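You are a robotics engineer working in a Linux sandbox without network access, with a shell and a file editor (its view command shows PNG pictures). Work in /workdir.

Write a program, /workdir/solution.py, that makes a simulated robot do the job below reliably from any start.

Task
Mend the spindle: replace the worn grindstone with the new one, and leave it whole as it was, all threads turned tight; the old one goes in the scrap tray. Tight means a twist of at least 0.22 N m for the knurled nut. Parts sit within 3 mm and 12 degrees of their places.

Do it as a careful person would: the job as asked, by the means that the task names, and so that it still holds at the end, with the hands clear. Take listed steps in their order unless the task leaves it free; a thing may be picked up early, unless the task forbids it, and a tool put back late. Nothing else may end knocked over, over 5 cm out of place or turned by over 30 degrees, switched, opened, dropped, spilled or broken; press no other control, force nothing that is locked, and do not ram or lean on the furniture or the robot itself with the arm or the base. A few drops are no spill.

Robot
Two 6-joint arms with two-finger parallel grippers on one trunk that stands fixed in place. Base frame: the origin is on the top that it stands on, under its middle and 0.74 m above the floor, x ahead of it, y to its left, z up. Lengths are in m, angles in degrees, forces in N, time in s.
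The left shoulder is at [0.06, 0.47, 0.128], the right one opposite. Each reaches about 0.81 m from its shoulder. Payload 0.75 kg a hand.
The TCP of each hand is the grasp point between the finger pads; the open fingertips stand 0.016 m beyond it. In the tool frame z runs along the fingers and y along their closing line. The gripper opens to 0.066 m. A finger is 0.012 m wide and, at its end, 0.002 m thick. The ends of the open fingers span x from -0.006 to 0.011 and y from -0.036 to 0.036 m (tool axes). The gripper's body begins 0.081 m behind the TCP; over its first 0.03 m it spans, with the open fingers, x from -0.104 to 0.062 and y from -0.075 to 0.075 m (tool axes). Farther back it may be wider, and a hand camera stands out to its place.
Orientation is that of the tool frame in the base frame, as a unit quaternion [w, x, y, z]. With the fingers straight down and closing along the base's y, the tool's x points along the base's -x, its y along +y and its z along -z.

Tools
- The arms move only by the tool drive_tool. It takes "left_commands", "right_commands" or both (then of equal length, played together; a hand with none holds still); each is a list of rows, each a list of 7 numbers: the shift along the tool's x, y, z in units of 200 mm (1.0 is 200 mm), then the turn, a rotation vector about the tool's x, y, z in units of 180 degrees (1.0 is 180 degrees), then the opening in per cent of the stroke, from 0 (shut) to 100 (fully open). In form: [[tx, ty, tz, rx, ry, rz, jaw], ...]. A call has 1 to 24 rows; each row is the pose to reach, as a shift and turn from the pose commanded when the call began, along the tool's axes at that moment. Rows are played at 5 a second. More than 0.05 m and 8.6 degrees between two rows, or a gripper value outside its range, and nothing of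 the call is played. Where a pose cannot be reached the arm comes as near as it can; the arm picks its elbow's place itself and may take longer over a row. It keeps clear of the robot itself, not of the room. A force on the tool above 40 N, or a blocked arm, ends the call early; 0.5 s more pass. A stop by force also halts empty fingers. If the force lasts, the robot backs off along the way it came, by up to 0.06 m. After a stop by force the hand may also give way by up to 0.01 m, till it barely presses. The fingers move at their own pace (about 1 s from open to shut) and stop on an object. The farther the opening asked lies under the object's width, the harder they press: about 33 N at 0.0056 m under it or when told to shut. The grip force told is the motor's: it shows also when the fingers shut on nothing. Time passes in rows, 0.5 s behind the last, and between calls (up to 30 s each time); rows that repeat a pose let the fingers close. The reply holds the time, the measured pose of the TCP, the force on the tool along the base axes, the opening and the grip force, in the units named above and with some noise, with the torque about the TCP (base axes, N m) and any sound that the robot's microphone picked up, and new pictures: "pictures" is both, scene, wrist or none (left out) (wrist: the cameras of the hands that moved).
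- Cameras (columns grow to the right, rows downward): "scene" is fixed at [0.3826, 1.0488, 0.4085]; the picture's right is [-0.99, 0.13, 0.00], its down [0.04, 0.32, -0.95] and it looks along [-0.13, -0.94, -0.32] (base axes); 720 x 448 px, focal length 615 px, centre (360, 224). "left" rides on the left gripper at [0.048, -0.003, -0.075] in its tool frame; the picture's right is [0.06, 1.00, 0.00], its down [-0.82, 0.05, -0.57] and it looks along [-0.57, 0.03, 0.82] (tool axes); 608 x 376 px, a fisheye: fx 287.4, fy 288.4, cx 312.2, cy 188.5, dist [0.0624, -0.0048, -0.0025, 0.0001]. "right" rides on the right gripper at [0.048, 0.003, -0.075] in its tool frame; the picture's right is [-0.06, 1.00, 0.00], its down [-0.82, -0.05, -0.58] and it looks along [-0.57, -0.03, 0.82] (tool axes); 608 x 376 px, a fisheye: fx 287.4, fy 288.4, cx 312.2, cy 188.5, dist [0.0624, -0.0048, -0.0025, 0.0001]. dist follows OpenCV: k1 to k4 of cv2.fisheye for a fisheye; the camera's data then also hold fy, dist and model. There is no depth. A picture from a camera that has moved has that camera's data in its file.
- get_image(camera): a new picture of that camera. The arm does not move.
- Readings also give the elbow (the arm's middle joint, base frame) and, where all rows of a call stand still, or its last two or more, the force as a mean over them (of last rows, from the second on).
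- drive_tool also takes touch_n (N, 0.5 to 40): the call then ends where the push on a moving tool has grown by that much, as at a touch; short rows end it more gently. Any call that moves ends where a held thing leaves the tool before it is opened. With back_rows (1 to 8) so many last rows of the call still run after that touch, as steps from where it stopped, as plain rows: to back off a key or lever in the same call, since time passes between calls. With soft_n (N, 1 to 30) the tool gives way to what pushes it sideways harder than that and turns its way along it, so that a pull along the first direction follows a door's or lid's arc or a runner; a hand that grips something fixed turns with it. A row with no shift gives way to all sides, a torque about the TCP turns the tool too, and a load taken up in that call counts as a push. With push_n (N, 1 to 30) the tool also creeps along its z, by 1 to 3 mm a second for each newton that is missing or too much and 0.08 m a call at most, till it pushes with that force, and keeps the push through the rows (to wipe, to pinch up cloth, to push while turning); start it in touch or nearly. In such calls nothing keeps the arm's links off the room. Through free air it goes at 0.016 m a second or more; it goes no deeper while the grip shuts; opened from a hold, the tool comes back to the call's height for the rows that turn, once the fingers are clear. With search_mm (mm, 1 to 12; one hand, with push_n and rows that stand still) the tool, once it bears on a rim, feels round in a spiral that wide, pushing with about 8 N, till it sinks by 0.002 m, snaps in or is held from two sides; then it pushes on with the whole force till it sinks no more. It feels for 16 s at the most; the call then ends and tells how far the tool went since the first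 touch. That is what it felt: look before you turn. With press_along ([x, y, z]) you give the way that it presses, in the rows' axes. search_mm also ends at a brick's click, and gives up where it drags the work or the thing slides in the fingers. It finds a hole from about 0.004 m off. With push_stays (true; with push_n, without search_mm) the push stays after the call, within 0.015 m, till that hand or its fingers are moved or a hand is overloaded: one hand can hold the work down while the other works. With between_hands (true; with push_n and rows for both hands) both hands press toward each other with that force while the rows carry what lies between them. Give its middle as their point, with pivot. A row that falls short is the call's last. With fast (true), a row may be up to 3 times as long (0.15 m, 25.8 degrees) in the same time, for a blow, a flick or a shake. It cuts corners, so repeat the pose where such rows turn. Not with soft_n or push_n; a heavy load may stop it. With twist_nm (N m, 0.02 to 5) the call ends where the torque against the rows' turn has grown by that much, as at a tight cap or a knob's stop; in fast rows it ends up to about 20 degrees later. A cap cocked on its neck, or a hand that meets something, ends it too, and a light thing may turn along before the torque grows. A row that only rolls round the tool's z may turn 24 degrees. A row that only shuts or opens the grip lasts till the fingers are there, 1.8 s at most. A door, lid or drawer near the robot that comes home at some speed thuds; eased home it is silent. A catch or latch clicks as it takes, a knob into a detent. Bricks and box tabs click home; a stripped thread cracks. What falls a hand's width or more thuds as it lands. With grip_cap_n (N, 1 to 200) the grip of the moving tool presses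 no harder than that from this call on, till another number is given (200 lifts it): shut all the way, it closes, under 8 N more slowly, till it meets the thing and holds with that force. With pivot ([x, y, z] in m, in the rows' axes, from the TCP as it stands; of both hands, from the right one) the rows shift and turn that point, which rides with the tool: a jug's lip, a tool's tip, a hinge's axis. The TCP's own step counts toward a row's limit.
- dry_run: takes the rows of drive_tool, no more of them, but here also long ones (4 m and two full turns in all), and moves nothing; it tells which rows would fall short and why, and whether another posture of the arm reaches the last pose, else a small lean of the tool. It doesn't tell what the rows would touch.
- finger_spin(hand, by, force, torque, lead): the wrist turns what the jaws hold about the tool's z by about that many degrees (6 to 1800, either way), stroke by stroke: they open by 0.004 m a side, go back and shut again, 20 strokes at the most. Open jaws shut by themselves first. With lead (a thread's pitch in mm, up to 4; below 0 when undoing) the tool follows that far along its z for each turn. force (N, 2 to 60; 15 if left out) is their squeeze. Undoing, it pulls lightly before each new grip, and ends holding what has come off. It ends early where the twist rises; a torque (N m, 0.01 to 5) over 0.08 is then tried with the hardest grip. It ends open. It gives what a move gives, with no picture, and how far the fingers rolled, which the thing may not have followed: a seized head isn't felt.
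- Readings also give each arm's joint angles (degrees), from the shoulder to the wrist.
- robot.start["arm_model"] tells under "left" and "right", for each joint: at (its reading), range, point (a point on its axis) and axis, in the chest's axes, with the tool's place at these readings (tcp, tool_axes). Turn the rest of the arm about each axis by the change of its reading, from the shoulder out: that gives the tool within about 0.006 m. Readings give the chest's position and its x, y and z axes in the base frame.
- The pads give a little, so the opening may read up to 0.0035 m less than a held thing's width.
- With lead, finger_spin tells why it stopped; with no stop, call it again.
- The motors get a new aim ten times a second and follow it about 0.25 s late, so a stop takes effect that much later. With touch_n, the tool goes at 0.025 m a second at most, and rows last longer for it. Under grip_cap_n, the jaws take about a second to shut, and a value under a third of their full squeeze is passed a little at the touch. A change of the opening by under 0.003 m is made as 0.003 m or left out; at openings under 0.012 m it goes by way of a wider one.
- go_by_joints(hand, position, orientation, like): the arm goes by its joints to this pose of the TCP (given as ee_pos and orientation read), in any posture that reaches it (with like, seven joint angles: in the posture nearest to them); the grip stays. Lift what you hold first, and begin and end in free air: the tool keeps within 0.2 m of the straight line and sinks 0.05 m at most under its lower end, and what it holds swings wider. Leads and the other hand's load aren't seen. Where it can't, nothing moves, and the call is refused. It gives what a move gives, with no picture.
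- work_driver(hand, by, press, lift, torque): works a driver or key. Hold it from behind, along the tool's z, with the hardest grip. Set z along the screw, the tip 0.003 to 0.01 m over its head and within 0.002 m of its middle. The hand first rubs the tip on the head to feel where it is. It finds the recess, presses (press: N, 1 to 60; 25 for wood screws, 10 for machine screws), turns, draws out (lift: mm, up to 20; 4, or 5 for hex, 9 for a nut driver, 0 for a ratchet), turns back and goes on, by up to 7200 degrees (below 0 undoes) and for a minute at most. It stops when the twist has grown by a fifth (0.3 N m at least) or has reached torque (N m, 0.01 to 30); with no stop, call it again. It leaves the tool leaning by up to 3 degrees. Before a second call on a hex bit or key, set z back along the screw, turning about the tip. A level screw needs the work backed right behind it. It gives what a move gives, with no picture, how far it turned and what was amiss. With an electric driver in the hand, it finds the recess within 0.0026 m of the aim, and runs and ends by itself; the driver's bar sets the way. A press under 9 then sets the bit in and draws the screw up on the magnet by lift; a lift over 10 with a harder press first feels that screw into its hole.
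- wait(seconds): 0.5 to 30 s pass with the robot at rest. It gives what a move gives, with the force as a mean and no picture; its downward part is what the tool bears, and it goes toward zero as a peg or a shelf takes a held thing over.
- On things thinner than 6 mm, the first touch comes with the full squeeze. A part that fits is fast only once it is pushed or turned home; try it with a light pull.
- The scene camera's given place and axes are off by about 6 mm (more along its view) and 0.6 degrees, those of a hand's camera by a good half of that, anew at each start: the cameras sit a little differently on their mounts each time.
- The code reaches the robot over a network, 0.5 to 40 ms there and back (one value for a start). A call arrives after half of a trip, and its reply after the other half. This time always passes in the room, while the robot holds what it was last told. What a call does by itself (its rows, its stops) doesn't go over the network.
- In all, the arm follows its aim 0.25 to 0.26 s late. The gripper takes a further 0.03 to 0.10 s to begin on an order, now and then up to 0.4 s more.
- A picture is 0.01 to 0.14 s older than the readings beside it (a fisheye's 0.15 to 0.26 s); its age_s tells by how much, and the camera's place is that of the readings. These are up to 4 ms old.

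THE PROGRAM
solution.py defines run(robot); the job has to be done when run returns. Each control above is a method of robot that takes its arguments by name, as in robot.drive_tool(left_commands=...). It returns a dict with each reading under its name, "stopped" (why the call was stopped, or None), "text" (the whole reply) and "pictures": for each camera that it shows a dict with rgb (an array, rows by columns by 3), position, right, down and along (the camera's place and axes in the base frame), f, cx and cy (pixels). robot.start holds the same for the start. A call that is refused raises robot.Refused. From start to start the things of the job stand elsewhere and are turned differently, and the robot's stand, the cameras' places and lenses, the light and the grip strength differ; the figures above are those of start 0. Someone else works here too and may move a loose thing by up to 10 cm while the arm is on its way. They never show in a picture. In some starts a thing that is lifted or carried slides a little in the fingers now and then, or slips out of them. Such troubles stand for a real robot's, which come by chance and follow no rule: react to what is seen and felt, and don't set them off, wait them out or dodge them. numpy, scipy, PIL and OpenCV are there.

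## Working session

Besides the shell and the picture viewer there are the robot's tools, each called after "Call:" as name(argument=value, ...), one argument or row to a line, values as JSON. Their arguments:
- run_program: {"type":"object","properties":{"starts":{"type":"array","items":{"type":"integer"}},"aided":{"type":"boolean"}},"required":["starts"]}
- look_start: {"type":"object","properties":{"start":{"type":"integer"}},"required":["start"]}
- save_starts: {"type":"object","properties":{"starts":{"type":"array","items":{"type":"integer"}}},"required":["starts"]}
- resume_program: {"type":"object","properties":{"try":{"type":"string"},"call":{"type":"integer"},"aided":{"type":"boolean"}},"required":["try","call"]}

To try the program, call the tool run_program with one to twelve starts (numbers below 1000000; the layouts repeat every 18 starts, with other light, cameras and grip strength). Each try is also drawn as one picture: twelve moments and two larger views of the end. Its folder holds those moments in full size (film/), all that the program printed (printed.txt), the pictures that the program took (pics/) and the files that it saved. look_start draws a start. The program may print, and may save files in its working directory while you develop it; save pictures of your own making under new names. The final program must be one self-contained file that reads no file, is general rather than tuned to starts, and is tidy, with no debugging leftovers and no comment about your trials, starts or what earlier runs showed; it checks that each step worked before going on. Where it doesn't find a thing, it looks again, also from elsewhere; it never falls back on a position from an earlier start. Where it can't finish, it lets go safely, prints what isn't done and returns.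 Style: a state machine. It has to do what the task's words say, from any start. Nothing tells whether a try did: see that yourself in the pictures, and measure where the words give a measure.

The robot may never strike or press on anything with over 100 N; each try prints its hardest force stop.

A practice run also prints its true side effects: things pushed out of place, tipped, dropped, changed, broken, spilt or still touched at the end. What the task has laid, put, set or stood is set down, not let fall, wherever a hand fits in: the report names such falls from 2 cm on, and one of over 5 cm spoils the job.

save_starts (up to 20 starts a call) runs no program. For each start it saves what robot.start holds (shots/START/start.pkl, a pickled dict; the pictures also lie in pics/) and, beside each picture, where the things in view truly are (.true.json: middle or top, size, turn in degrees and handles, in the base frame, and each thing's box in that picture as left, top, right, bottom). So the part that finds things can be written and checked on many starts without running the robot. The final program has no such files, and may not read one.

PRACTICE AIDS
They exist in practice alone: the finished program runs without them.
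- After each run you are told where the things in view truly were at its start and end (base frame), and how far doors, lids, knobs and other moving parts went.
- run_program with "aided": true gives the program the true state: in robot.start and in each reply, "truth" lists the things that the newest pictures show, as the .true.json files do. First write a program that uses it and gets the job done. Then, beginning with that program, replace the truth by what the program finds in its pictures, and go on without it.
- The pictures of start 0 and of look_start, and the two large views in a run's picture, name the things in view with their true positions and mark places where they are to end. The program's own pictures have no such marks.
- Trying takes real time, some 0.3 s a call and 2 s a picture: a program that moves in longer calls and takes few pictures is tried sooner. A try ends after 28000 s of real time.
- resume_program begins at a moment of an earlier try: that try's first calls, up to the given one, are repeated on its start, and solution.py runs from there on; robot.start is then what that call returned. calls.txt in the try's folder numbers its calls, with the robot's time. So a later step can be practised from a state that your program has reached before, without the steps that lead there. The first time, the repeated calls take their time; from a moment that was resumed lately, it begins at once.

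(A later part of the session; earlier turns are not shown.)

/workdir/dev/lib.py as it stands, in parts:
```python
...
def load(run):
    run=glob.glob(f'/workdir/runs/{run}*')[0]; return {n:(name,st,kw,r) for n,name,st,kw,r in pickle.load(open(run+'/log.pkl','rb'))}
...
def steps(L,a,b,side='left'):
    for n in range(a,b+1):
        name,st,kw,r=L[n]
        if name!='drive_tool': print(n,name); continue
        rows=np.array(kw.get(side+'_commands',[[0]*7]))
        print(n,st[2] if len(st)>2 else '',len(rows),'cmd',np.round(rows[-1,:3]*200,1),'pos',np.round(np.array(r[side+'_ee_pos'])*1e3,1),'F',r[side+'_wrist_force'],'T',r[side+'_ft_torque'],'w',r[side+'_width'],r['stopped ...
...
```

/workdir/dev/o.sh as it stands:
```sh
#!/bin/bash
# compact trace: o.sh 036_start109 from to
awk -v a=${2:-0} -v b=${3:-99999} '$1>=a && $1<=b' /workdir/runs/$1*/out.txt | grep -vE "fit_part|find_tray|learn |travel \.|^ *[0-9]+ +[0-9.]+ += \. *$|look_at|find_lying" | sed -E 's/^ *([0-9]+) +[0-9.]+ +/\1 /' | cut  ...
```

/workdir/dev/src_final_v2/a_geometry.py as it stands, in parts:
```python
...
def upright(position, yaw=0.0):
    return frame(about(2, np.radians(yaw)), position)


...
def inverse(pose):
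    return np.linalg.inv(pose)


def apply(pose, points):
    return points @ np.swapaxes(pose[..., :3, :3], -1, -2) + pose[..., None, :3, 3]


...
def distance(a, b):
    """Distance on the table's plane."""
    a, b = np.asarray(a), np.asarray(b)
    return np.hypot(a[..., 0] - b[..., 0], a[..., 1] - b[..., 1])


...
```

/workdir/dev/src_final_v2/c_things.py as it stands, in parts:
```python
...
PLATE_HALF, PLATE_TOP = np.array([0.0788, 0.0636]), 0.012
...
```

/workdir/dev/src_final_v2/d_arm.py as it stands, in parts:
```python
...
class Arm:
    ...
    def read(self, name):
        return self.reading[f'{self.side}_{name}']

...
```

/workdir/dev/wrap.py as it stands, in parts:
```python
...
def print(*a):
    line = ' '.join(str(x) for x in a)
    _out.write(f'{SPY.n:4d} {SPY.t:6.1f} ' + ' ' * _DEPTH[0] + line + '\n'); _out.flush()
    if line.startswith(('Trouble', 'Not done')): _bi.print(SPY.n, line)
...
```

Call:
run_program(
  starts=[270,271,272,273,274,275,276,279,281,283,285,287],
  aided=true,
)

```text
start 270: the program ran to its end; ended at 583 s after 528 calls; force stops 0; side effects: none; picture: runs/061_start270/film.png
truly, at the start (base frame, m): new grindstone middle [0.165, 0.057, 0.013], turned 56.0 degrees; clamp flange middle [0.247, 0.177, 0.093], turned -135.0 degrees; wheel guard middle [0.248, 0.177, 0.08], turned -135.0 degrees; worn grindstone middle [0.247, 0.177, 0.074], turned -135.0 degrees; scrap tray top [0.453, 0.396, 0.004], turned -135.0 degrees; scrap tray middle [0.453, 0.396, 0.011], turned -135.0 degrees; leaflet middle [0.398, 0.029, 0.133], turned -136.0 degrees
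truly, at the end (base frame, m): new grindstone middle [0.248, 0.177, 0.074], turned 6.0 degrees; clamp flange middle [0.248, 0.177, 0.093], turned -137.0 degrees; wheel guard middle [0.248, 0.177, 0.08], turned -137.0 degrees; worn grindstone middle [0.451, 0.396, 0.017], turned -95.0 degrees; scrap tray top [0.453, 0.396, 0.004], turned -135.0 degrees; scrap tray middle [0.453, 0.396, 0.011], turned -135.0 degrees
443 Trouble while trying to tighten the nut: the nut took only 0.26 N m
calls 528 t 583.0 real 1529 from 01:05:47 cpu 39

start 271: the program ran to its end; ended at 574 s after 509 calls; force stops 0; side effects: none; picture: runs/061_start271/film.png
truly, at the start (base frame, m): new grindstone middle [0.23, 0.049, 0.013], turned -135.0 degrees; clamp flange middle [0.177, 0.177, 0.093], turned -135.0 degrees; knurled nut middle [0.177, 0.177, 0.107], turned -135.0 degrees; wheel guard middle [0.177, 0.177, 0.08], turned -135.0 degrees; worn grindstone middle [0.177, 0.177, 0.074], turned -135.0 degrees; scrap tray top [0.382, 0.396, 0.004], turned -135.0 degrees; scrap tray middle [0.382, 0.396, 0.011], turned -135.0 degrees; leaflet middle [0.289, -0.129, 0.133], turned -140.0 degrees
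truly, at the end (base frame, m): new grindstone middle [0.177, 0.177, 0.074], turned -37.0 degrees; clamp flange middle [0.177, 0.177, 0.093], turned 144.0 degrees; knurled nut middle [0.177, 0.177, 0.107], turned -8.0 degrees; wheel guard middle [0.177, 0.177, 0.08], turned -136.0 degrees; worn grindstone middle [0.384, 0.397, 0.017], turned -75.0 degrees; scrap tray top [0.382, 0.396, 0.004], turned -135.0 degrees; scrap tray middle [0.382, 0.396, 0.011], turned -135.0 degrees; leaflet middle [0.289, -0.129, 0.133], turned -140.0 degrees
calls 509 t 573.9 real 1408 from 01:07:22 cpu 36

start 272: the program ran to its end; ended at 596 s after 505 calls; force stops 0; side effects: none; picture: runs/061_start272/film.png
truly, at the start (base frame, m): new grindstone middle [0.192, 0.027, 0.013], turned 18.0 degrees; clamp flange middle [0.247, 0.177, 0.093], turned -135.0 degrees; wheel guard middle [0.248, 0.177, 0.08], turned -135.0 degrees; worn grindstone middle [0.247, 0.177, 0.074], turned -135.0 degrees; scrap tray top [0.453, 0.396, 0.004], turned -135.0 degrees; scrap tray middle [0.453, 0.396, 0.011], turned -135.0 degrees; leaflet middle [0.527, 0.04, 0.133], turned -146.0 degrees
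truly, at the end (base frame, m): new grindstone middle [0.248, 0.176, 0.074], turned -33.0 degrees; clamp flange middle [0.248, 0.176, 0.093], turned -136.0 degrees; wheel guard middle [0.248, 0.177, 0.08], turned -136.0 degrees; worn grindstone middle [0.454, 0.397, 0.017], turned -85.0 degrees; scrap tray top [0.453, 0.396, 0.004], turned -135.0 degrees; scrap tray middle [0.453, 0.396, 0.011], turned -135.0 degrees
417 Trouble while trying to tighten the nut: the nut took only 0.29 N m
calls 505 t 596.3 real 1546 from 01:05:49 cpu 39

start 273: the program ran to its end; ended at 843 s after 628 calls; force stops 0; side effects: none; picture: runs/061_start273/film.png
truly, at the start (base frame, m): new grindstone middle [0.183, 0.276, 0.013], turned -14.0 degrees; clamp flange middle [0.15, 0.0, 0.093], turned 90.0 degrees; knurled nut middle [0.15, 0.0, 0.107], turned 90.0 degrees; wheel guard middle [0.15, 0.0, 0.08], turned 90.0 degrees; worn grindstone middle [0.15, 0.0, 0.074], turned 90.0 degrees; scrap tray top [0.16, -0.3, 0.004], turned 90.0 degrees; scrap tray middle [0.16, -0.3, 0.011], turned 90.0 degrees
truly, at the end (base frame, m): new grindstone middle [0.15, 0.0, 0.074], turned 6.0 degrees; clamp flange middle [0.15, 0.0, 0.093], turned 129.0 degrees; knurled nut middle [0.15, 0.0, 0.107], turned -166.0 degrees; wheel guard middle [0.15, 0.0, 0.08], turned 92.0 degrees; worn grindstone middle [0.155, -0.3, 0.017], turned -70.0 degrees; scrap tray top [0.16, -0.299, 0.004], turned 90.0 degrees; scrap tray middle [0.16, -0.299, 0.011], turned 90.0 degrees
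calls 628 t 843.4 real 1915 from 01:06:25 cpu 47

start 274: the program ran to its end; ended at 788 s after 605 calls; force stops 0; side effects: none; picture: runs/061_start274/film.png
truly, at the start (base frame, m): new grindstone middle [0.169, 0.275, 0.013], turned -93.0 degrees; clamp flange middle [0.15, 0.1, 0.093], turned 90.0 degrees; wheel guard middle [0.15, 0.1, 0.08], turned 90.0 degrees; worn grindstone middle [0.15, 0.1, 0.074], turned 90.0 degrees; scrap tray top [0.16, -0.2, 0.004], turned 90.0 degrees; scrap tray middle [0.16, -0.2, 0.011], turned 90.0 degrees
truly, at the end (base frame, m): new grindstone middle [0.15, 0.1, 0.074], turned -134.0 degrees; clamp flange middle [0.15, 0.099, 0.093], turned 95.0 degrees; wheel guard middle [0.15, 0.1, 0.08], turned 91.0 degrees; worn grindstone middle [0.161, -0.203, 0.017], turned -32.0 degrees; scrap tray top [0.16, -0.199, 0.004], turned 90.0 degrees; scrap tray middle [0.16, -0.199, 0.011], turned 90.0 degrees
calls 605 t 788.0 real 1926 from 01:05:41 cpu 42

start 275: the program ran to its end; ended at 612 s after 535 calls; force stops 0; side effects: none; picture: runs/061_start275/film.png
truly, at the start (base frame, m): new grindstone middle [0.115, 0.082, 0.013], turned 161.0 degrees; clamp flange middle [0.247, 0.177, 0.093], turned -135.0 degrees; wheel guard middle [0.248, 0.177, 0.08], turned -135.0 degrees; worn grindstone middle [0.247, 0.177, 0.074], turned -135.0 degrees; scrap tray top [0.453, 0.396, 0.004], turned -135.0 degrees; scrap tray middle [0.453, 0.396, 0.011], turned -135.0 degrees
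truly, at the end (base frame, m): new grindstone middle [0.248, 0.176, 0.074], turned -179.0 degrees; clamp flange middle [0.247, 0.177, 0.093], turned -136.0 degrees; wheel guard middle [0.248, 0.177, 0.08], turned -135.0 degrees; worn grindstone middle [0.453, 0.397, 0.017], turned -95.0 degrees; scrap tray top [0.453, 0.396, 0.004], turned -135.0 degrees; scrap tray middle [0.453, 0.396, 0.011], turned -135.0 degrees
calls 535 t 612.3 real 1527 from 01:06:34 cpu 42

start 276: the program ran to its end; ended at 847 s after 667 calls; force stops 0; side effects: none; picture: runs/061_start276/film.png
truly, at the start (base frame, m): new grindstone middle [0.189, 0.289, 0.013], turned 136.0 degrees; clamp flange middle [0.15, 0.1, 0.093], turned 90.0 degrees; knurled nut middle [0.15, 0.1, 0.107], turned 90.0 degrees; wheel guard middle [0.15, 0.1, 0.08], turned 90.0 degrees; worn grindstone middle [0.15, 0.1, 0.074], turned 90.0 degrees; scrap tray top [0.16, -0.2, 0.004], turned 90.0 degrees; scrap tray middle [0.16, -0.2, 0.011], turned 90.0 degrees
truly, at the end (base frame, m): new grindstone middle [0.15, 0.1, 0.074], turned 145.0 degrees; clamp flange middle [0.15, 0.1, 0.093], turned 91.0 degrees; knurled nut middle [0.15, 0.1, 0.107], turned 138.0 degrees; wheel guard middle [0.15, 0.1, 0.08], turned 89.0 degrees; worn grindstone middle [0.156, -0.199, 0.017], turned -101.0 degrees; scrap tray top [0.16, -0.2, 0.004], turned 90.0 degrees; scrap tray middle [0.16, -0.2, 0.011], turned 90.0 degrees
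580 Trouble while trying to tighten the nut: the nut took only 0.37 N m
calls 667 t 846.8 real 2040 from 01:05:49 cpu 43

start 279: the program ran to its end; ended at 801 s after 610 calls; force stops 0; side effects: none; picture: runs/061_start279/film.png
truly, at the start (base frame, m): new grindstone middle [0.239, 0.307, 0.013], turned 34.0 degrees; clamp flange middle [0.15, 0.1, 0.093], turned 90.0 degrees; wheel guard middle [0.15, 0.1, 0.08], turned 90.0 degrees; worn grindstone middle [0.15, 0.1, 0.074], turned 90.0 degrees; scrap tray top [0.16, -0.2, 0.004], turned 90.0 degrees; scrap tray middle [0.16, -0.2, 0.011], turned 90.0 degrees
truly, at the end (base frame, m): new grindstone middle [0.15, 0.1, 0.074], turned 63.0 degrees; clamp flange middle [0.15, 0.1, 0.093], turned 89.0 degrees; wheel guard middle [0.15, 0.1, 0.08], turned 89.0 degrees; worn grindstone middle [0.163, -0.201, 0.017], turned -33.0 degrees; scrap tray top [0.16, -0.2, 0.004], turned 90.0 degrees; scrap tray middle [0.16, -0.2, 0.011], turned 90.0 degrees
calls 610 t 801.3 real 1788 from 01:07:24 cpu 40

start 281: the program ran to its end; ended at 659 s after 577 calls; force stops 0; side effects: none; picture: runs/061_start281/film.png
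truly, at the start (base frame, m): new grindstone middle [0.029, -0.114, 0.013], turned -49.0 degrees; clamp flange middle [0.177, 0.106, 0.093], turned -135.0 degrees; knurled nut middle [0.177, 0.106, 0.107], turned -135.0 degrees; wheel guard middle [0.177, 0.106, 0.08], turned -135.0 degrees; worn grindstone middle [0.177, 0.106, 0.074], turned -135.0 degrees; scrap tray top [0.382, 0.325, 0.004], turned -135.0 degrees; scrap tray middle [0.382, 0.325, 0.011], turned -135.0 degrees
truly, at the end (base frame, m): new grindstone middle [0.177, 0.107, 0.074], turned 170.0 degrees; clamp flange middle [0.176, 0.106, 0.093], turned -166.0 degrees; knurled nut middle [0.177, 0.106, 0.107], turned -51.0 degrees; wheel guard middle [0.177, 0.106, 0.08], turned -138.0 degrees; worn grindstone middle [0.384, 0.33, 0.017], turned -116.0 degrees; scrap tray top [0.382, 0.325, 0.004], turned -135.0 degrees; scrap tray middle [0.382, 0.325, 0.011], turned -135.0 degrees
473 Trouble while trying to tighten the nut: the nut took only 0.34 N m
487 Trouble while trying to tighten the nut: the nut took only 0.34 N m
calls 577 t 658.6 real 1556 from 01:07:28 cpu 41

start 283: the program ran to its end; ended at 1062 s after 416 calls; force stops 0; side effects: wh nut on the floor; picture: runs/061_start283/film.png
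truly, at the start (base frame, m): new grindstone middle [0.198, 0.14, 0.013], turned 20.0 degrees; clamp flange middle [0.177, -0.035, 0.093], turned 135.0 degrees; knurled nut middle [0.177, -0.035, 0.107], turned 135.0 degrees; wheel guard middle [0.177, -0.036, 0.08], turned 135.0 degrees; worn grindstone middle [0.177, -0.035, 0.074], turned 135.0 degrees; scrap tray top [0.396, -0.24, 0.004], turned 135.0 degrees; scrap tray middle [0.396, -0.24, 0.011], turned 135.0 degrees; leaflet middle [-0.107, -0.167, 0.133], turned 139.0 degrees
truly, at the end (base frame, m): new grindstone middle [0.198, 0.14, 0.013], turned 20.0 degrees; clamp flange middle [0.177, -0.035, 0.093], turned 135.0 degrees; wheel guard middle [0.2, -0.221, 0.068], turned 135.0 degrees; worn grindstone middle [0.177, -0.035, 0.074], turned 135.0 degrees; scrap tray top [0.396, -0.24, 0.004], turned 135.0 degrees; scrap tray middle [0.396, -0.24, 0.011], turned 135.0 degrees
74 Trouble while trying to unscrew the nut: the fingers have not closed on the nut
203 Trouble while trying to unscrew the nut: the right arm did not get there: stopped in row 9 (right hand): the held thing left the tool; the commanded pose is now the measured one
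257 Trouble while trying to unscrew the nut: the nut is not to be seen
310 Trouble while trying to unscrew the nut: the nut is not to be seen
361 Trouble while trying to unscrew the nut: the nut is not to be seen
414 Trouble while trying to unscrew the nut: the nut is not to be seen
414 Not done: unscrew the nut; take off the flange; put the worn stone in the scrap tray; fit the new stone; fit the flange; start the nut on its thread; run the nut down; tighten the nut; fit the guard; check that all is in place
calls 416 t 1062.2 real 2198 from 01:07:34 cpu 434

start 285: the program ran to its end; ended at 782 s after 591 calls; force stops 0; side effects: none; picture: runs/061_start285/film.png
truly, at the start (base frame, m): new grindstone middle [0.091, 0.278, 0.013], turned -117.0 degrees; clamp flange middle [0.15, 0.1, 0.093], turned 90.0 degrees; wheel guard middle [0.15, 0.1, 0.08], turned 90.0 degrees; worn grindstone middle [0.15, 0.1, 0.074], turned 90.0 degrees; scrap tray top [0.16, -0.2, 0.004], turned 90.0 degrees; scrap tray middle [0.16, -0.2, 0.011], turned 90.0 degrees
truly, at the end (base frame, m): new grindstone middle [0.15, 0.1, 0.074], turned -117.0 degrees; wheel guard middle [0.15, 0.1, 0.08], turned 92.0 degrees; worn grindstone middle [0.154, -0.204, 0.017], turned 51.0 degrees; scrap tray top [0.16, -0.2, 0.004], turned 90.0 degrees; scrap tray middle [0.16, -0.2, 0.011], turned 90.0 degrees
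calls 591 t 782.4 real 1808 from 01:06:37 cpu 40

start 287: the program ran to its end; ended at 735 s after 591 calls; force stops 0; side effects: none; picture: runs/061_start287/film.png
truly, at the start (base frame, m): new grindstone middle [0.073, 0.101, 0.013], turned -167.0 degrees; clamp flange middle [0.248, -0.106, 0.093], turned 135.0 degrees; wheel guard middle [0.247, -0.106, 0.08], turned 135.0 degrees; worn grindstone middle [0.248, -0.106, 0.074], turned 135.0 degrees; scrap tray top [0.481, -0.301, 0.004], turned 127.0 degrees; leaflet middle [0.174, -0.282, 0.133], turned 149.0 degrees; scrap tray middle [0.481, -0.301, 0.011], turned 127.0 degrees
truly, at the end (base frame, m): new grindstone middle [0.248, -0.106, 0.074], turned -97.0 degrees; clamp flange middle [0.248, -0.106, 0.093], turned -167.0 degrees; wheel guard middle [0.247, -0.106, 0.08], turned 134.0 degrees; worn grindstone middle [0.484, -0.302, 0.017], turned -5.0 degrees; scrap tray top [0.482, -0.3, 0.004], turned 127.0 degrees; leaflet middle [0.174, -0.282, 0.133], turned 149.0 degrees; scrap tray middle [0.482, -0.3, 0.011], turned 127.0 degrees
502 Trouble while trying to tighten the nut: the nut took only 0.32 N m
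calls 591 t 735.4 real 1736 from 01:06:43 cpu 67
```

```bash
cd /workdir && grep choose_stroke runs/061_start283/out.txt | cut -c1-400; dev/o.sh 061_start283 55 215 200
```

```text
  32   58.4  choose_stroke  = None right gauged ['left', 'right'] stroke (np.int64(-90), np.int64(100)) lean 5  spindle (174.9,-34.0,0.0)@135 err(-2.1,2.0,0.0) tilt 0 yaw 135.0 tray (403.4,-240.6,0.0)@132 leaflet (-103.0,-172.9,0.0)@141 spots 749 offs [-0.46 -0.17 -0.06  1.72  1.43  2.88] offs_r [ 1.38  0.11 -0.13 -3.48  0.41  1.38]
62 lower right (203.7,-220.8,116.5) y-10/l5 5 = True miss (-0.8,0.5,18.9) F [-0.8, -2.4, 4.4]
62 put guard (199.4,-219.5,0.9)@135 = None tilt 0 to -159 mid (199.4,-219.5,68.4) true (201.0,-220.0,68.0) tilt 1
64 let_go right table = None 
64 nut_off 
64 unscrew 
64 take_hold right nut (174.3,-30.6,120.2) y100/l5 0.048
67 stray_red . . guard = 0.002277 (199.4,-219.5,0.9) err(-0.6,1.5,0.9) tilt 0 yaw 135.0
67 seek guard
70 examine guard (199.9,-220.2,67.5)
74 put guard (195.5,-218.7,0.5)@-0 = None tilt 1 to -79 mid (195.5,-218.7,68.0) true (200.0,-221.0,68.0) tilt 0
74 = True 
74 = False w 0.066 hold (-8.7,2.3,134.2)
74 Trouble while trying to unscrew the nut: the fingers have not closed on the nut
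74 recover 
74 nut_off 
74 seek nut
74 put nut (174.9,-34.0,100.0)@100 = None tilt 0 to 0 mid (174.9,-34.0,107.0) true (177.0,-35.0,107.0) tilt 0
76 track . nut = True (170.7,-34.9,100.6) err(-6.3,0.1,0.6) tilt 0 yaw 135.0
76 unscrew 
76 take_hold right nut (170.1,-31.4,120.8) y100/l5 0.048
78 stray_red . . guard = 0.0002989 (195.5,-218.7,0.5) err(-4.5,2.3,0.5) tilt 0 yaw 135.0
79 track . nut = True (174.3,-34.5,102.2) err(-2.7,0.5,2.2) tilt 0 yaw 135.0
85 settle right (173.7,-31.1,138.4) y100/l5 = None miss (0.6,-0.5,1.2) 0.3deg
86 track . nut = True (174.0,-34.6,101.1) err(-3.0,0.4,1.1) tilt 0 yaw 135.0
91 lower right (173.4,-31.2,121.3) y100/l5 5 = False miss (-0.6,0.5,0.3) F [0.4, 0.4, 3.0]
93 check_hold right nut = . hold (1.7,-1.7,18.9) w 0.0329 tip 0.0 err(-3.0,1.0,2.1) tilt 0 yaw 135.0
93 = True w 0.0329 hold (1.7,-1.7,18.9)
97 track . nut = True (172.0,-34.7,102.1) err(-5.0,0.3,2.1) tilt 0 yaw 135.0
102 turn_nut -90 100 = False foot (172.0,-34.7,103.0) F [2.6, 6.6, 2.1] w 0.0322 err(-5.0,0.3,2.0) tilt 0 yaw -36.0
106 track . nut = True (172.1,-34.7,103.4) err(-4.9,0.3,2.4) tilt 0 yaw -36.0
110 turn_nut -90 100 = False foot (172.1,-34.7,104.3) F [2.0, 5.1, 3.2] w 0.0329 err(-4.9,0.3,2.3) tilt 0 yaw 152.0
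114 track . nut = True (172.0,-34.3,104.1) err(-5.0,0.7,2.1) tilt 0 yaw 152.0
118 turn_nut -90 100 = False foot (172.0,-34.3,105.0) F [2.7, 6.4, -0.4] w 0.0331 err(-5.0,0.7,2.0) tilt 0 yaw -19.0
122 track . nut = True (172.0,-34.4,105.3) err(-5.0,0.6,2.3) tilt 0 yaw -19.0
126 turn_nut -90 100 = False foot (172.0,-34.4,106.2) F [0.5, 2.0, 4.6] w 0.0323 err(-5.0,0.6,2.2) tilt 0 yaw 172.0
130 track . nut = True (172.1,-34.5,105.9) err(-4.9,0.5,1.9) tilt 0 yaw 172.0
134 turn_nut -90 100 = False foot (172.1,-34.5,106.8) F [1.9, 4.2, 2.6] w 0.0323 err(-4.9,0.5,1.8) tilt 0 yaw -4.0
138 track . nut = True (172.3,-34.4,107.2) err(-4.7,0.6,2.2) tilt 0 yaw -4.0
142 turn_nut -90 100 = False foot (172.3,-34.4,108.1) F [1.5, 4.1, 5.5] w 0.033 err(-4.7,0.6,3.1) tilt 0 yaw -176.0
146 track . nut = True (172.6,-34.6,108.0) err(-4.4,0.4,2.0) tilt 0 yaw -176.0
149 turn_nut -90 100 = False foot (172.6,-34.6,109.0) F [1.8, 5.2, 1.3] w 0.033 err(-4.4,0.4,3.0) tilt 0 yaw 14.0
153 track . nut = True (172.1,-34.6,108.7) err(-4.9,0.4,2.7) tilt 0 yaw 14.0
157 turn_nut -90 100 = False foot (172.1,-34.6,109.6) F [2.5, 7.5, 1.5] w 0.0323 err(-4.9,0.4,2.6) tilt 0 yaw -157.0
159 comes_up right 12 = False F [0.5, -0.4, 1.5, -13.8, -1.2]
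163 track . nut = True (172.2,-34.6,109.6) err(-4.8,0.4,2.6) tilt 0 yaw -157.0
167 turn_nut -90 100 = False foot (172.2,-34.6,110.5) F [2.4, 6.8, 2.4] w 0.0328 err(-4.8,0.4,2.5) tilt 0 yaw 30.0
170 comes_up right 12 = False F [-2.2, 2.4, -6.8, -12.4, 2.8]
174 track . nut = True (172.0,-34.5,110.8) err(-5.0,0.5,2.8) tilt 0 yaw 30.0
178 turn_nut -90 100 = False foot (172.0,-34.5,111.7) F [2.0, 7.3, 0.8] w 0.0331 err(-5.0,0.5,2.7) tilt 0 yaw -141.0
180 comes_up right 12 = False F [-0.4, 0.9, 0.8, -19.6, 3.1]
184 track . nut = True (172.1,-34.6,111.5) err(-4.9,0.4,2.5) tilt 0 yaw -141.0
188 turn_nut -90 100 = False foot (172.1,-34.6,112.4) F [2.9, 7.8, 2.3] w 0.0324 err(-4.9,0.4,2.4) tilt 0 yaw 51.0
190 comes_up right 12 = False F [-0.3, -1.3, 2.3, -16.7, 2.7]
194 track . nut = True (172.2,-34.5,112.7) err(-4.8,0.5,2.7) tilt 0 yaw 51.0
198 turn_nut -90 100 = False foot (172.2,-34.5,113.7) F [2.6, 8.0, 0.1] w 0.0323 err(-1.8,-2.5,2.7) tilt 1 yaw -124.0
201 comes_up right 12 = True F [-3.1, 0.1, -4.0, -4.1, -3.5]
202 take nut table
202 = right 
202 park right spindle
202 choose_spot right spindle = (320.0,-40.0,0.0)@30 
203 ** stopped: stopped in row 9 (right hand): the held thing left the tool; the commanded pose is now the measured one heard: None
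203 Trouble while trying to unscrew the nut: the right arm did not get there: stopped in row 9 (right hand): the held thing left the tool; the commanded pose is now the measured one
203 recover 
204 ** stopped: None heard: thud
205 ** stopped: None heard: thud, thud, thud
205 nut_off 
205 seek nut
207 examine nut (384.2,-174.9,3.4)
211 = False 
```

```bash
cd /workdir && python3 - <<'E'
exec(open('/workdir/dev/lib.py').read())
L=load('061_start283')
steps(L,180,206,'right')
for n in range(190,206): print(n,L[n][1][:6], L[n][2].get('fast'))
E
```

```text
180 unscrew 1 cmd [1.4 0.3 6.9] pos [171.4 -32.3 132.2] F [2.4, 8.9, 3.1] T [-0.27, 0.07, -0.06] w 0.0331 
181 grip_nut 2 cmd [0. 0. 0.] pos [170.9 -31.8 132.4] F [2.4, 7.7, 0.8] T [-0.17, -0.05, 0.0] w 0.0481 
182 move 12 cmd [ 2.7 -1.2 -1.3] pos [172.  -33.8 133.9] F [2.9, 8.0, 0.4] T [-0.13, 0.12, -0.01] w 0.0481 
183 move 4 cmd [-0.  -1.3  0.7] pos [170.  -34.3 132.6] F [2.2, 8.0, -0.3] T [-0.07, 0.07, 0.0] w 0.0481 
184 get_image
185 steer 1 cmd [-2.2  2.9 -0.4] pos [171.6 -35.8 132.6] F [3.1, 8.7, -0.4] T [-0.18, -0.02, 0.04] w 0.0481 
186 grip_nut 2 cmd [-0. -0.  0.] pos [172.7 -36.2 133.1] F [1.3, 7.6, -0.3] T [-0.04, -0.13, -0.04] w 0.0326 
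187 move 12 cmd [ 8.1 -1.9  2.2] pos [173.1 -31.9 133.7] F [-2.0, -7.6, -1.3] T [0.26, 0.04, -0.09] w 0.0324 
188 move 3 cmd [ 3.6  1.2 -0.8] pos [171.3 -32.  133.1] F [2.9, 7.8, 2.3] T [-0.05, -0.29, -0.05] w 0.0324 
189 move 1 cmd [-1.2 -0.3 -6.9] pos [171.2 -32.1 133.1] F [-0.4, -2.1, -16.7] T [0.29, 0.04, -0.07] w 0.0323 
190 unscrew 1 cmd [1.3 0.3 6.9] pos [171.2 -32.1 133.1] F [2.5, 8.0, 2.7] T [-0.23, -0.02, -0.05] w 0.0323 
191 grip_nut 2 cmd [0. 0. 0.] pos [170.2 -31.4 132.6] F [1.9, 6.0, 0.3] T [-0.1, -0.07, 0.0] w 0.0482 
192 move 12 cmd [ 3.4 -3.  -1.6] pos [172.5 -33.3 133.8] F [1.9, 8.8, 0.5] T [-0.12, 0.09, 0.02] w 0.0482 
193 move 4 cmd [-0.4 -1.8  0.7] pos [171.3 -35.2 133.7] F [2.7, 7.0, -0.4] T [-0.03, 0.09, -0.01] w 0.0482 
194 get_image
195 steer 1 cmd [ 1.4  0.7 -3.9] pos [170.9 -36.6 134. ] F [0.4, -0.5, -3.3] T [0.19, 0.03, 0.01] w 0.0482 
196 grip_nut 2 cmd [0. 0. 0.] pos [172.5 -37.4 134.1] F [0.5, -0.8, -4.5] T [0.18, 0.08, -0.02] w 0.0326 
197 move 12 cmd [7.7 0.5 6.3] pos [171.3 -28.4 139.5] F [-2.7, -7.5, -3.1] T [0.15, 0.01, -0.02] w 0.0323 
198 move 3 cmd [ 3.7  2.1 -0.8] pos [168.4 -27.6 134.6] F [2.6, 8.0, 0.1] T [-0.07, 0.08, 0.01] w 0.0323 
199 move 1 cmd [-1.3 -0.4 -6.9] pos [168.7 -28.9 135.1] F [-0.1, 0.3, -4.0] T [0.15, 0.04, -0.05] w 0.0323 
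200 move 1 cmd [ 0.2  0.2 -3. ] pos [168.2 -28.7 137.7] F [-0.5, -0.1, -4.1] T [0.15, 0.0, -0.03] w 0.0323 
201 move 1 cmd [ 0.2  0.2 -3. ] pos [168.3 -28.7 139.7] F [0.5, 0.2, -3.5] T [0.18, 0.02, -0.04] w 0.0323 
202 move 3 cmd [  1.2   1.2 -20. ] pos [168.  -29.3 159. ] F [0.4, 1.2, -5.1] T [0.13, -0.02, -0.04] w 0.0323 
203 travel 17 cmd [  32.1 -160.4  112. ] pos [267.7 -23.5 123. ] F [0.7, 0.7, 2.8] T [-0.14, 0.05, 0.03] w 0.0 stopped in row 9 (right hand): the held thing left the tool; the commanded pose is now the measured one
204 recover 2 cmd [ 0. -0.  0.] pos [267.5 -24.  122.9] F [-3.0, -5.9, -1.8] T [0.11, -0.11, -0.03] w 0.0 
205 recover 2 cmd [0. 0. 0.] pos [267.3 -23.5 122.9] F [2.8, 3.0, 1.1] T [-0.18, 0.02, 0.05] w 0.066 
206 travel 4 cmd [ 15.5   2.6 -63. ] pos [262.5 -36.  189. ] F [-4.2, -8.9, -4.3] T [0.14, -0.02, -0.01] w 0.066 
190 ['drive', 'comes_up', 'unscrew', 'nut_off', 'run', 'run'] None
191 ['drive', 'set_fingers', 'grip_nut', 'turn_nut', 'unscrew', 'nut_off'] None
192 ['drive', 'follow', 'move', 'grip_nut', 'turn_nut', 'unscrew'] True
193 ['drive', 'follow', 'move', 'grip_nut', 'turn_nut', 'unscrew'] True
194 ['picture', 'photo', 'grip_nut', 'turn_nut', 'unscrew', 'nut_off'] None
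195 ['drive', 'follow', 'steer', 'grip_nut', 'turn_nut', 'unscrew'] None
196 ['drive', 'set_fingers', 'grip_nut', 'turn_nut', 'unscrew', 'nut_off'] None
197 ['drive', 'follow', 'move', 'roll_nut', 'turn_nut', 'unscrew'] True
198 ['drive', 'follow', 'move', 'roll_nut', 'turn_nut', 'unscrew'] True
199 ['drive', 'follow', 'move', 'comes_up', 'unscrew', 'nut_off'] None
200 ['drive', 'follow', 'move', 'comes_up', 'unscrew', 'nut_off'] None
201 ['drive', 'follow', 'move', 'comes_up', 'unscrew', 'nut_off'] None
202 ['drive', 'follow', 'move', 'unscrew', 'nut_off', 'run'] None
203 ['drive', 'follow', 'travel', 'go', 'hover', 'park'] None
204 ['drive', 'set_fingers', 'recover', 'attempt', 'run', 'run'] None
205 ['drive', 'set_fingers', 'recover', 'attempt', 'run', 'run'] None
```

```bash
cd /workdir && cat dev/t_drops.py; python3 dev/t_drops.py 2>&1 | cut -c1-200 | tail -120
```

```text
"""natural slips: part, TCP at the stop, resting place"""
from lib import *
out=[]
for d in sorted(glob.glob('/workdir/runs/0[345]*')):
    if not os.path.exists(d+'/log.pkl'): continue
    try: L=pickle.load(open(d+'/log.pkl','rb'))
    except Exception as e: continue
    L={n:(name,st,kw,r) for n,name,st,kw,r in L}
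    for n,(name,st,kw,r) in L.items():
        if 'left the tool' not in str(r.get('stopped')): continue
        side='left' if 'left_commands' in kw else 'right'; k=n-1
        while k in L and side+'_width' not in L[k][3]: k-=1
        if k not in L: continue
        p0=np.array(L[k][3][side+'_ee_pos']); p1=np.array(r[side+'_ee_pos'])
        held=min((t for t in L[k][3].get('truth',[]) if 'centre' in t and 'tray' not in t['name']),key=lambda t:np.linalg.norm(np.r_[t['centre'][:2],t['foot_top_z'][1]]-p0),default=None)
        if not held: continue
        seq=[t for m in range(n,n+14) for t in L.get(m,[0,0,0,{}])[3].get('truth',[]) if t['name']==held['name'] and 'centre' in t]
        if seq: out.append((d.split('/')[-1],n,held['name'],p1,np.array(seq[-1]['centre']),seq[-1]['tilt']))
pickle.dump(out,open('/tmp/drops.pkl','wb'))
for name in sorted({o[2] for o in out}):
    os_=[o for o in out if o[2]==name]
    print(name,len(os_),' '.join(f"{distance(o[3],o[4])*100:.0f}/{o[5]}" for o in os_))
clamp flange 9 1/0 0/0 0/0 1/0 1/0 0/0 7/104 1/0 1/0
knurled nut 19 46/90 1/0 4/0 4/169 1/38 6/180 0/0 1/90 0/0 2/0 1/0 1/0 7/90 1/0 1/0 8/180 4/180 5/180 3/180
new grindstone 11 5/0 1/0 9/0 1/0 1/0 0/0 2/0 19/180 6/0 1/0 1/0
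wheel guard 16 1/0 1/0 1/0 1/0 5/80 1/0 8/80 10/90 1/0 2/0 1/27 1/0 1/24 4/90 7/90 4/0
worn grindstone 7 2/0 1/0 1/0 0/0 1/0 1/0 0/0
```

View /workdir/runs/061_start283/film.png

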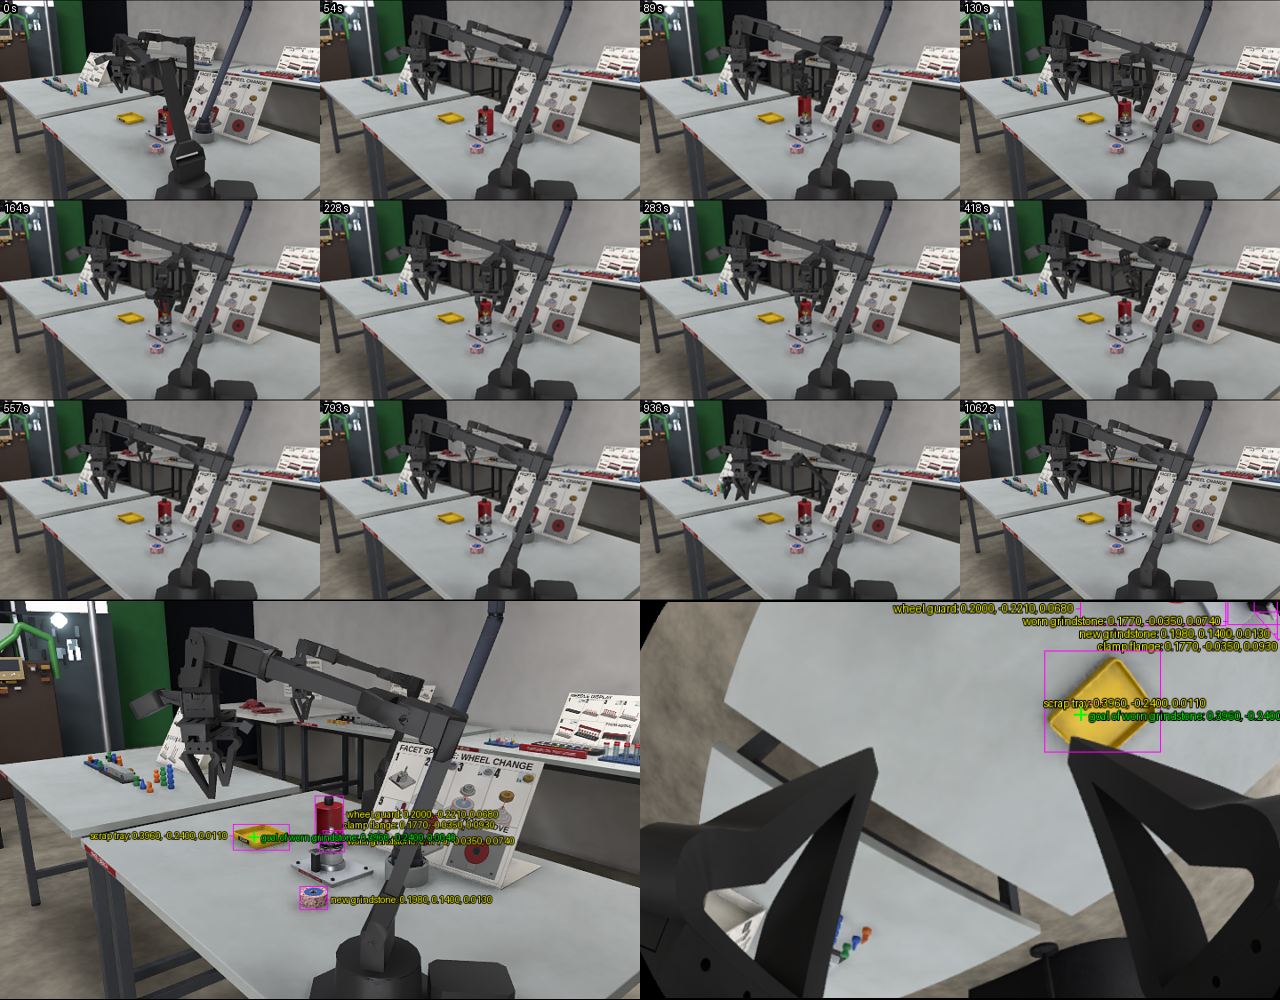

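```bash
cd /workdir && cat > dev/t_drops2.py <<'E'
"""natural slips: where they began, where they ended"""
from lib import *
import re
out=[]
for d in sorted(glob.glob('/workdir/runs/0[3456]*')):
    if not os.path.exists(d+'/log.pkl') or not os.path.exists(d+'/out.txt'): continue
    txt=open(d+'/out.txt').read()
    if 'left the tool' not in txt: continue
    m=re.search(r'spindle \((-?[\d.]+),(-?[\d.]+),[-\d.]+\)@(-?\d+)',txt)
    if not m: continue
    S=upright(np.array([float(m[1]),float(m[2]),0])/1e3,float(m[3]))
    try: L=pickle.load(open(d+'/log.pkl','rb'))
    except Exception as e: continue
    L={n:(name,st,kw,r) for n,name,st,kw,r in L}
    for n,(name,st,kw,r) in L.items():
        if 'left the tool' not in str(r.get('stopped')): continue
        side='left' if 'left_commands' in kw else 'right'; k=n-1
        while k in L and side+'_width' not in L[k][3]: k-=1
        if k not in L: continue
        w=L[k][3][side+'_width']; p0=np.array(L[k][3][side+'_ee_pos']); p1=np.array(r[side+'_ee_pos'])
        state=[s for s in st if s in('nut_off','nut_on','guard_off','guard_on','flange_off','flange_on','worn_out','new_in')]
        nm='knurled nut' if 0.030<w<0.036 else 'stone' if w>0.05 else 'guard/flange'
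        if nm!='knurled nut': continue
        seq=[t for m_ in range(n+1,n+20) for t in L.get(m_,[0,0,0,{}])[3].get('truth',[]) if t['name']==nm and 'centre' in t]
        a=apply(inverse(S),[p1])[0]; a0=apply(inverse(S),[p0])[0]
        edge=np.max(abs(a[:2])-PLATE_HALF)
        e=seq[-1] if seq else None
        print(d.split('/')[-1],n,st[2:4],r['stopped'][11:17],'of',len(kw[side+'_commands']),f'from r{np.hypot(*a0[:2])*1e3:.0f} z{a0[2]*1e3:.0f} at r{np.hypot(*a[:2])*1e3:.0f} z{a[2]*1e3:.0f} edge {edge*1e3:.0f}', '->', e and f"{distance(p1,np.array(e['centre']))*100:.0f} cm tilt {e['tilt']} z {e['centre'][2]}")
E
cd dev && python3 t_drops2.py
```

```text
031_start31 215 ['travel', 'go'] row 14 of 17 from r2 z162 at r138 z105 edge 45 -> 46 cm tilt 90 z 0.017
031_start40 193 ['travel', 'go'] row 20 of 20 from r12 z164 at r212 z52 edge 88 -> 1 cm tilt 0 z 0.007
032_start40 190 ['travel', 'go'] row 18 of 21 from r14 z152 at r215 z55 edge 84 -> 4 cm tilt 0 z 0.007
032_start68 366 ['travel', 'go'] row 8  of 16 from r133 z44 at r74 z142 edge -5 -> 4 cm tilt 169 z 0.022
033_start89 158 ['follow', 'move'] row 3  of 3 from r18 z136 at r18 z157 edge -47 -> None
034_start107 201 ['follow', 'travel'] row 10 of 19 from r470 z46 at r450 z62 edge 366 -> 6 cm tilt 180 z 0.007
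034_start90 305 ['follow', 'travel'] row 11 of 19 from r1 z148 at r103 z68 edge 15 -> 0 cm tilt 0 z 0.007
034_start92 241 ['follow', 'travel'] row 6  of 10 from r260 z41 at r262 z52 edge 148 -> 1 cm tilt 90 z 0.016
035_start92 151 ['follow', 'travel'] row 17 of 17 from r4 z158 at r151 z51 edge 52 -> 0 cm tilt 0 z 0.007
035_start93 154 ['follow', 'travel'] row 2  of 2 from r21 z135 at r18 z151 edge -55 -> 2 cm tilt 0 z 0.115
041_start133 511 ['follow', 'travel'] row 4  of 22 from r133 z44 at r117 z68 edge 38 -> 1 cm tilt 0 z 0.007
046_start187 399 ['travel', 'go'] row 5  of 20 from r140 z44 at r114 z67 edge 31 -> 7 cm tilt 90 z 0.017
046_start188 371 ['travel', 'go'] row 1  of 16 from r159 z42 at r152 z47 edge 67 -> 1 cm tilt 0 z 0.007
048_start224 187 ['travel', 'go'] row 16 of 16 from r6 z155 at r140 z46 edge 58 -> 1 cm tilt 0 z 0.007
048_start232 406 ['travel', 'go'] row 5  of 14 from r138 z45 at r101 z87 edge 21 -> 8 cm tilt 180 z 0.007
049_start238 183 ['travel', 'go'] row 11 of 18 from r14 z151 at r140 z67 edge 30 -> 4 cm tilt 180 z 0.007
049_start238 255 ['move', 'take'] row 5  of 5 from r222 z28 at r222 z75 edge 110 -> 5 cm tilt 180 z 0.007
049_start238 289 ['move', 'take'] row 6  of 6 from r197 z17 at r194 z72 edge 91 -> 3 cm tilt 180 z 0.007
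060_start265 501 ['travel', 'go'] row 4  of 4 from r4 z132 at r4 z150 edge -63 -> 1 cm tilt 0 z 0.117
060_start268 165 ['travel', 'go'] row 7  of 16 from r8 z160 at r81 z131 edge -3 -> 3 cm tilt 0 z 0.019
061_start283 203 ['travel', 'go'] row 9  of 17 from r8 z159 at r93 z123 edge 9 -> 251 cm tilt 90 z -0.723
```

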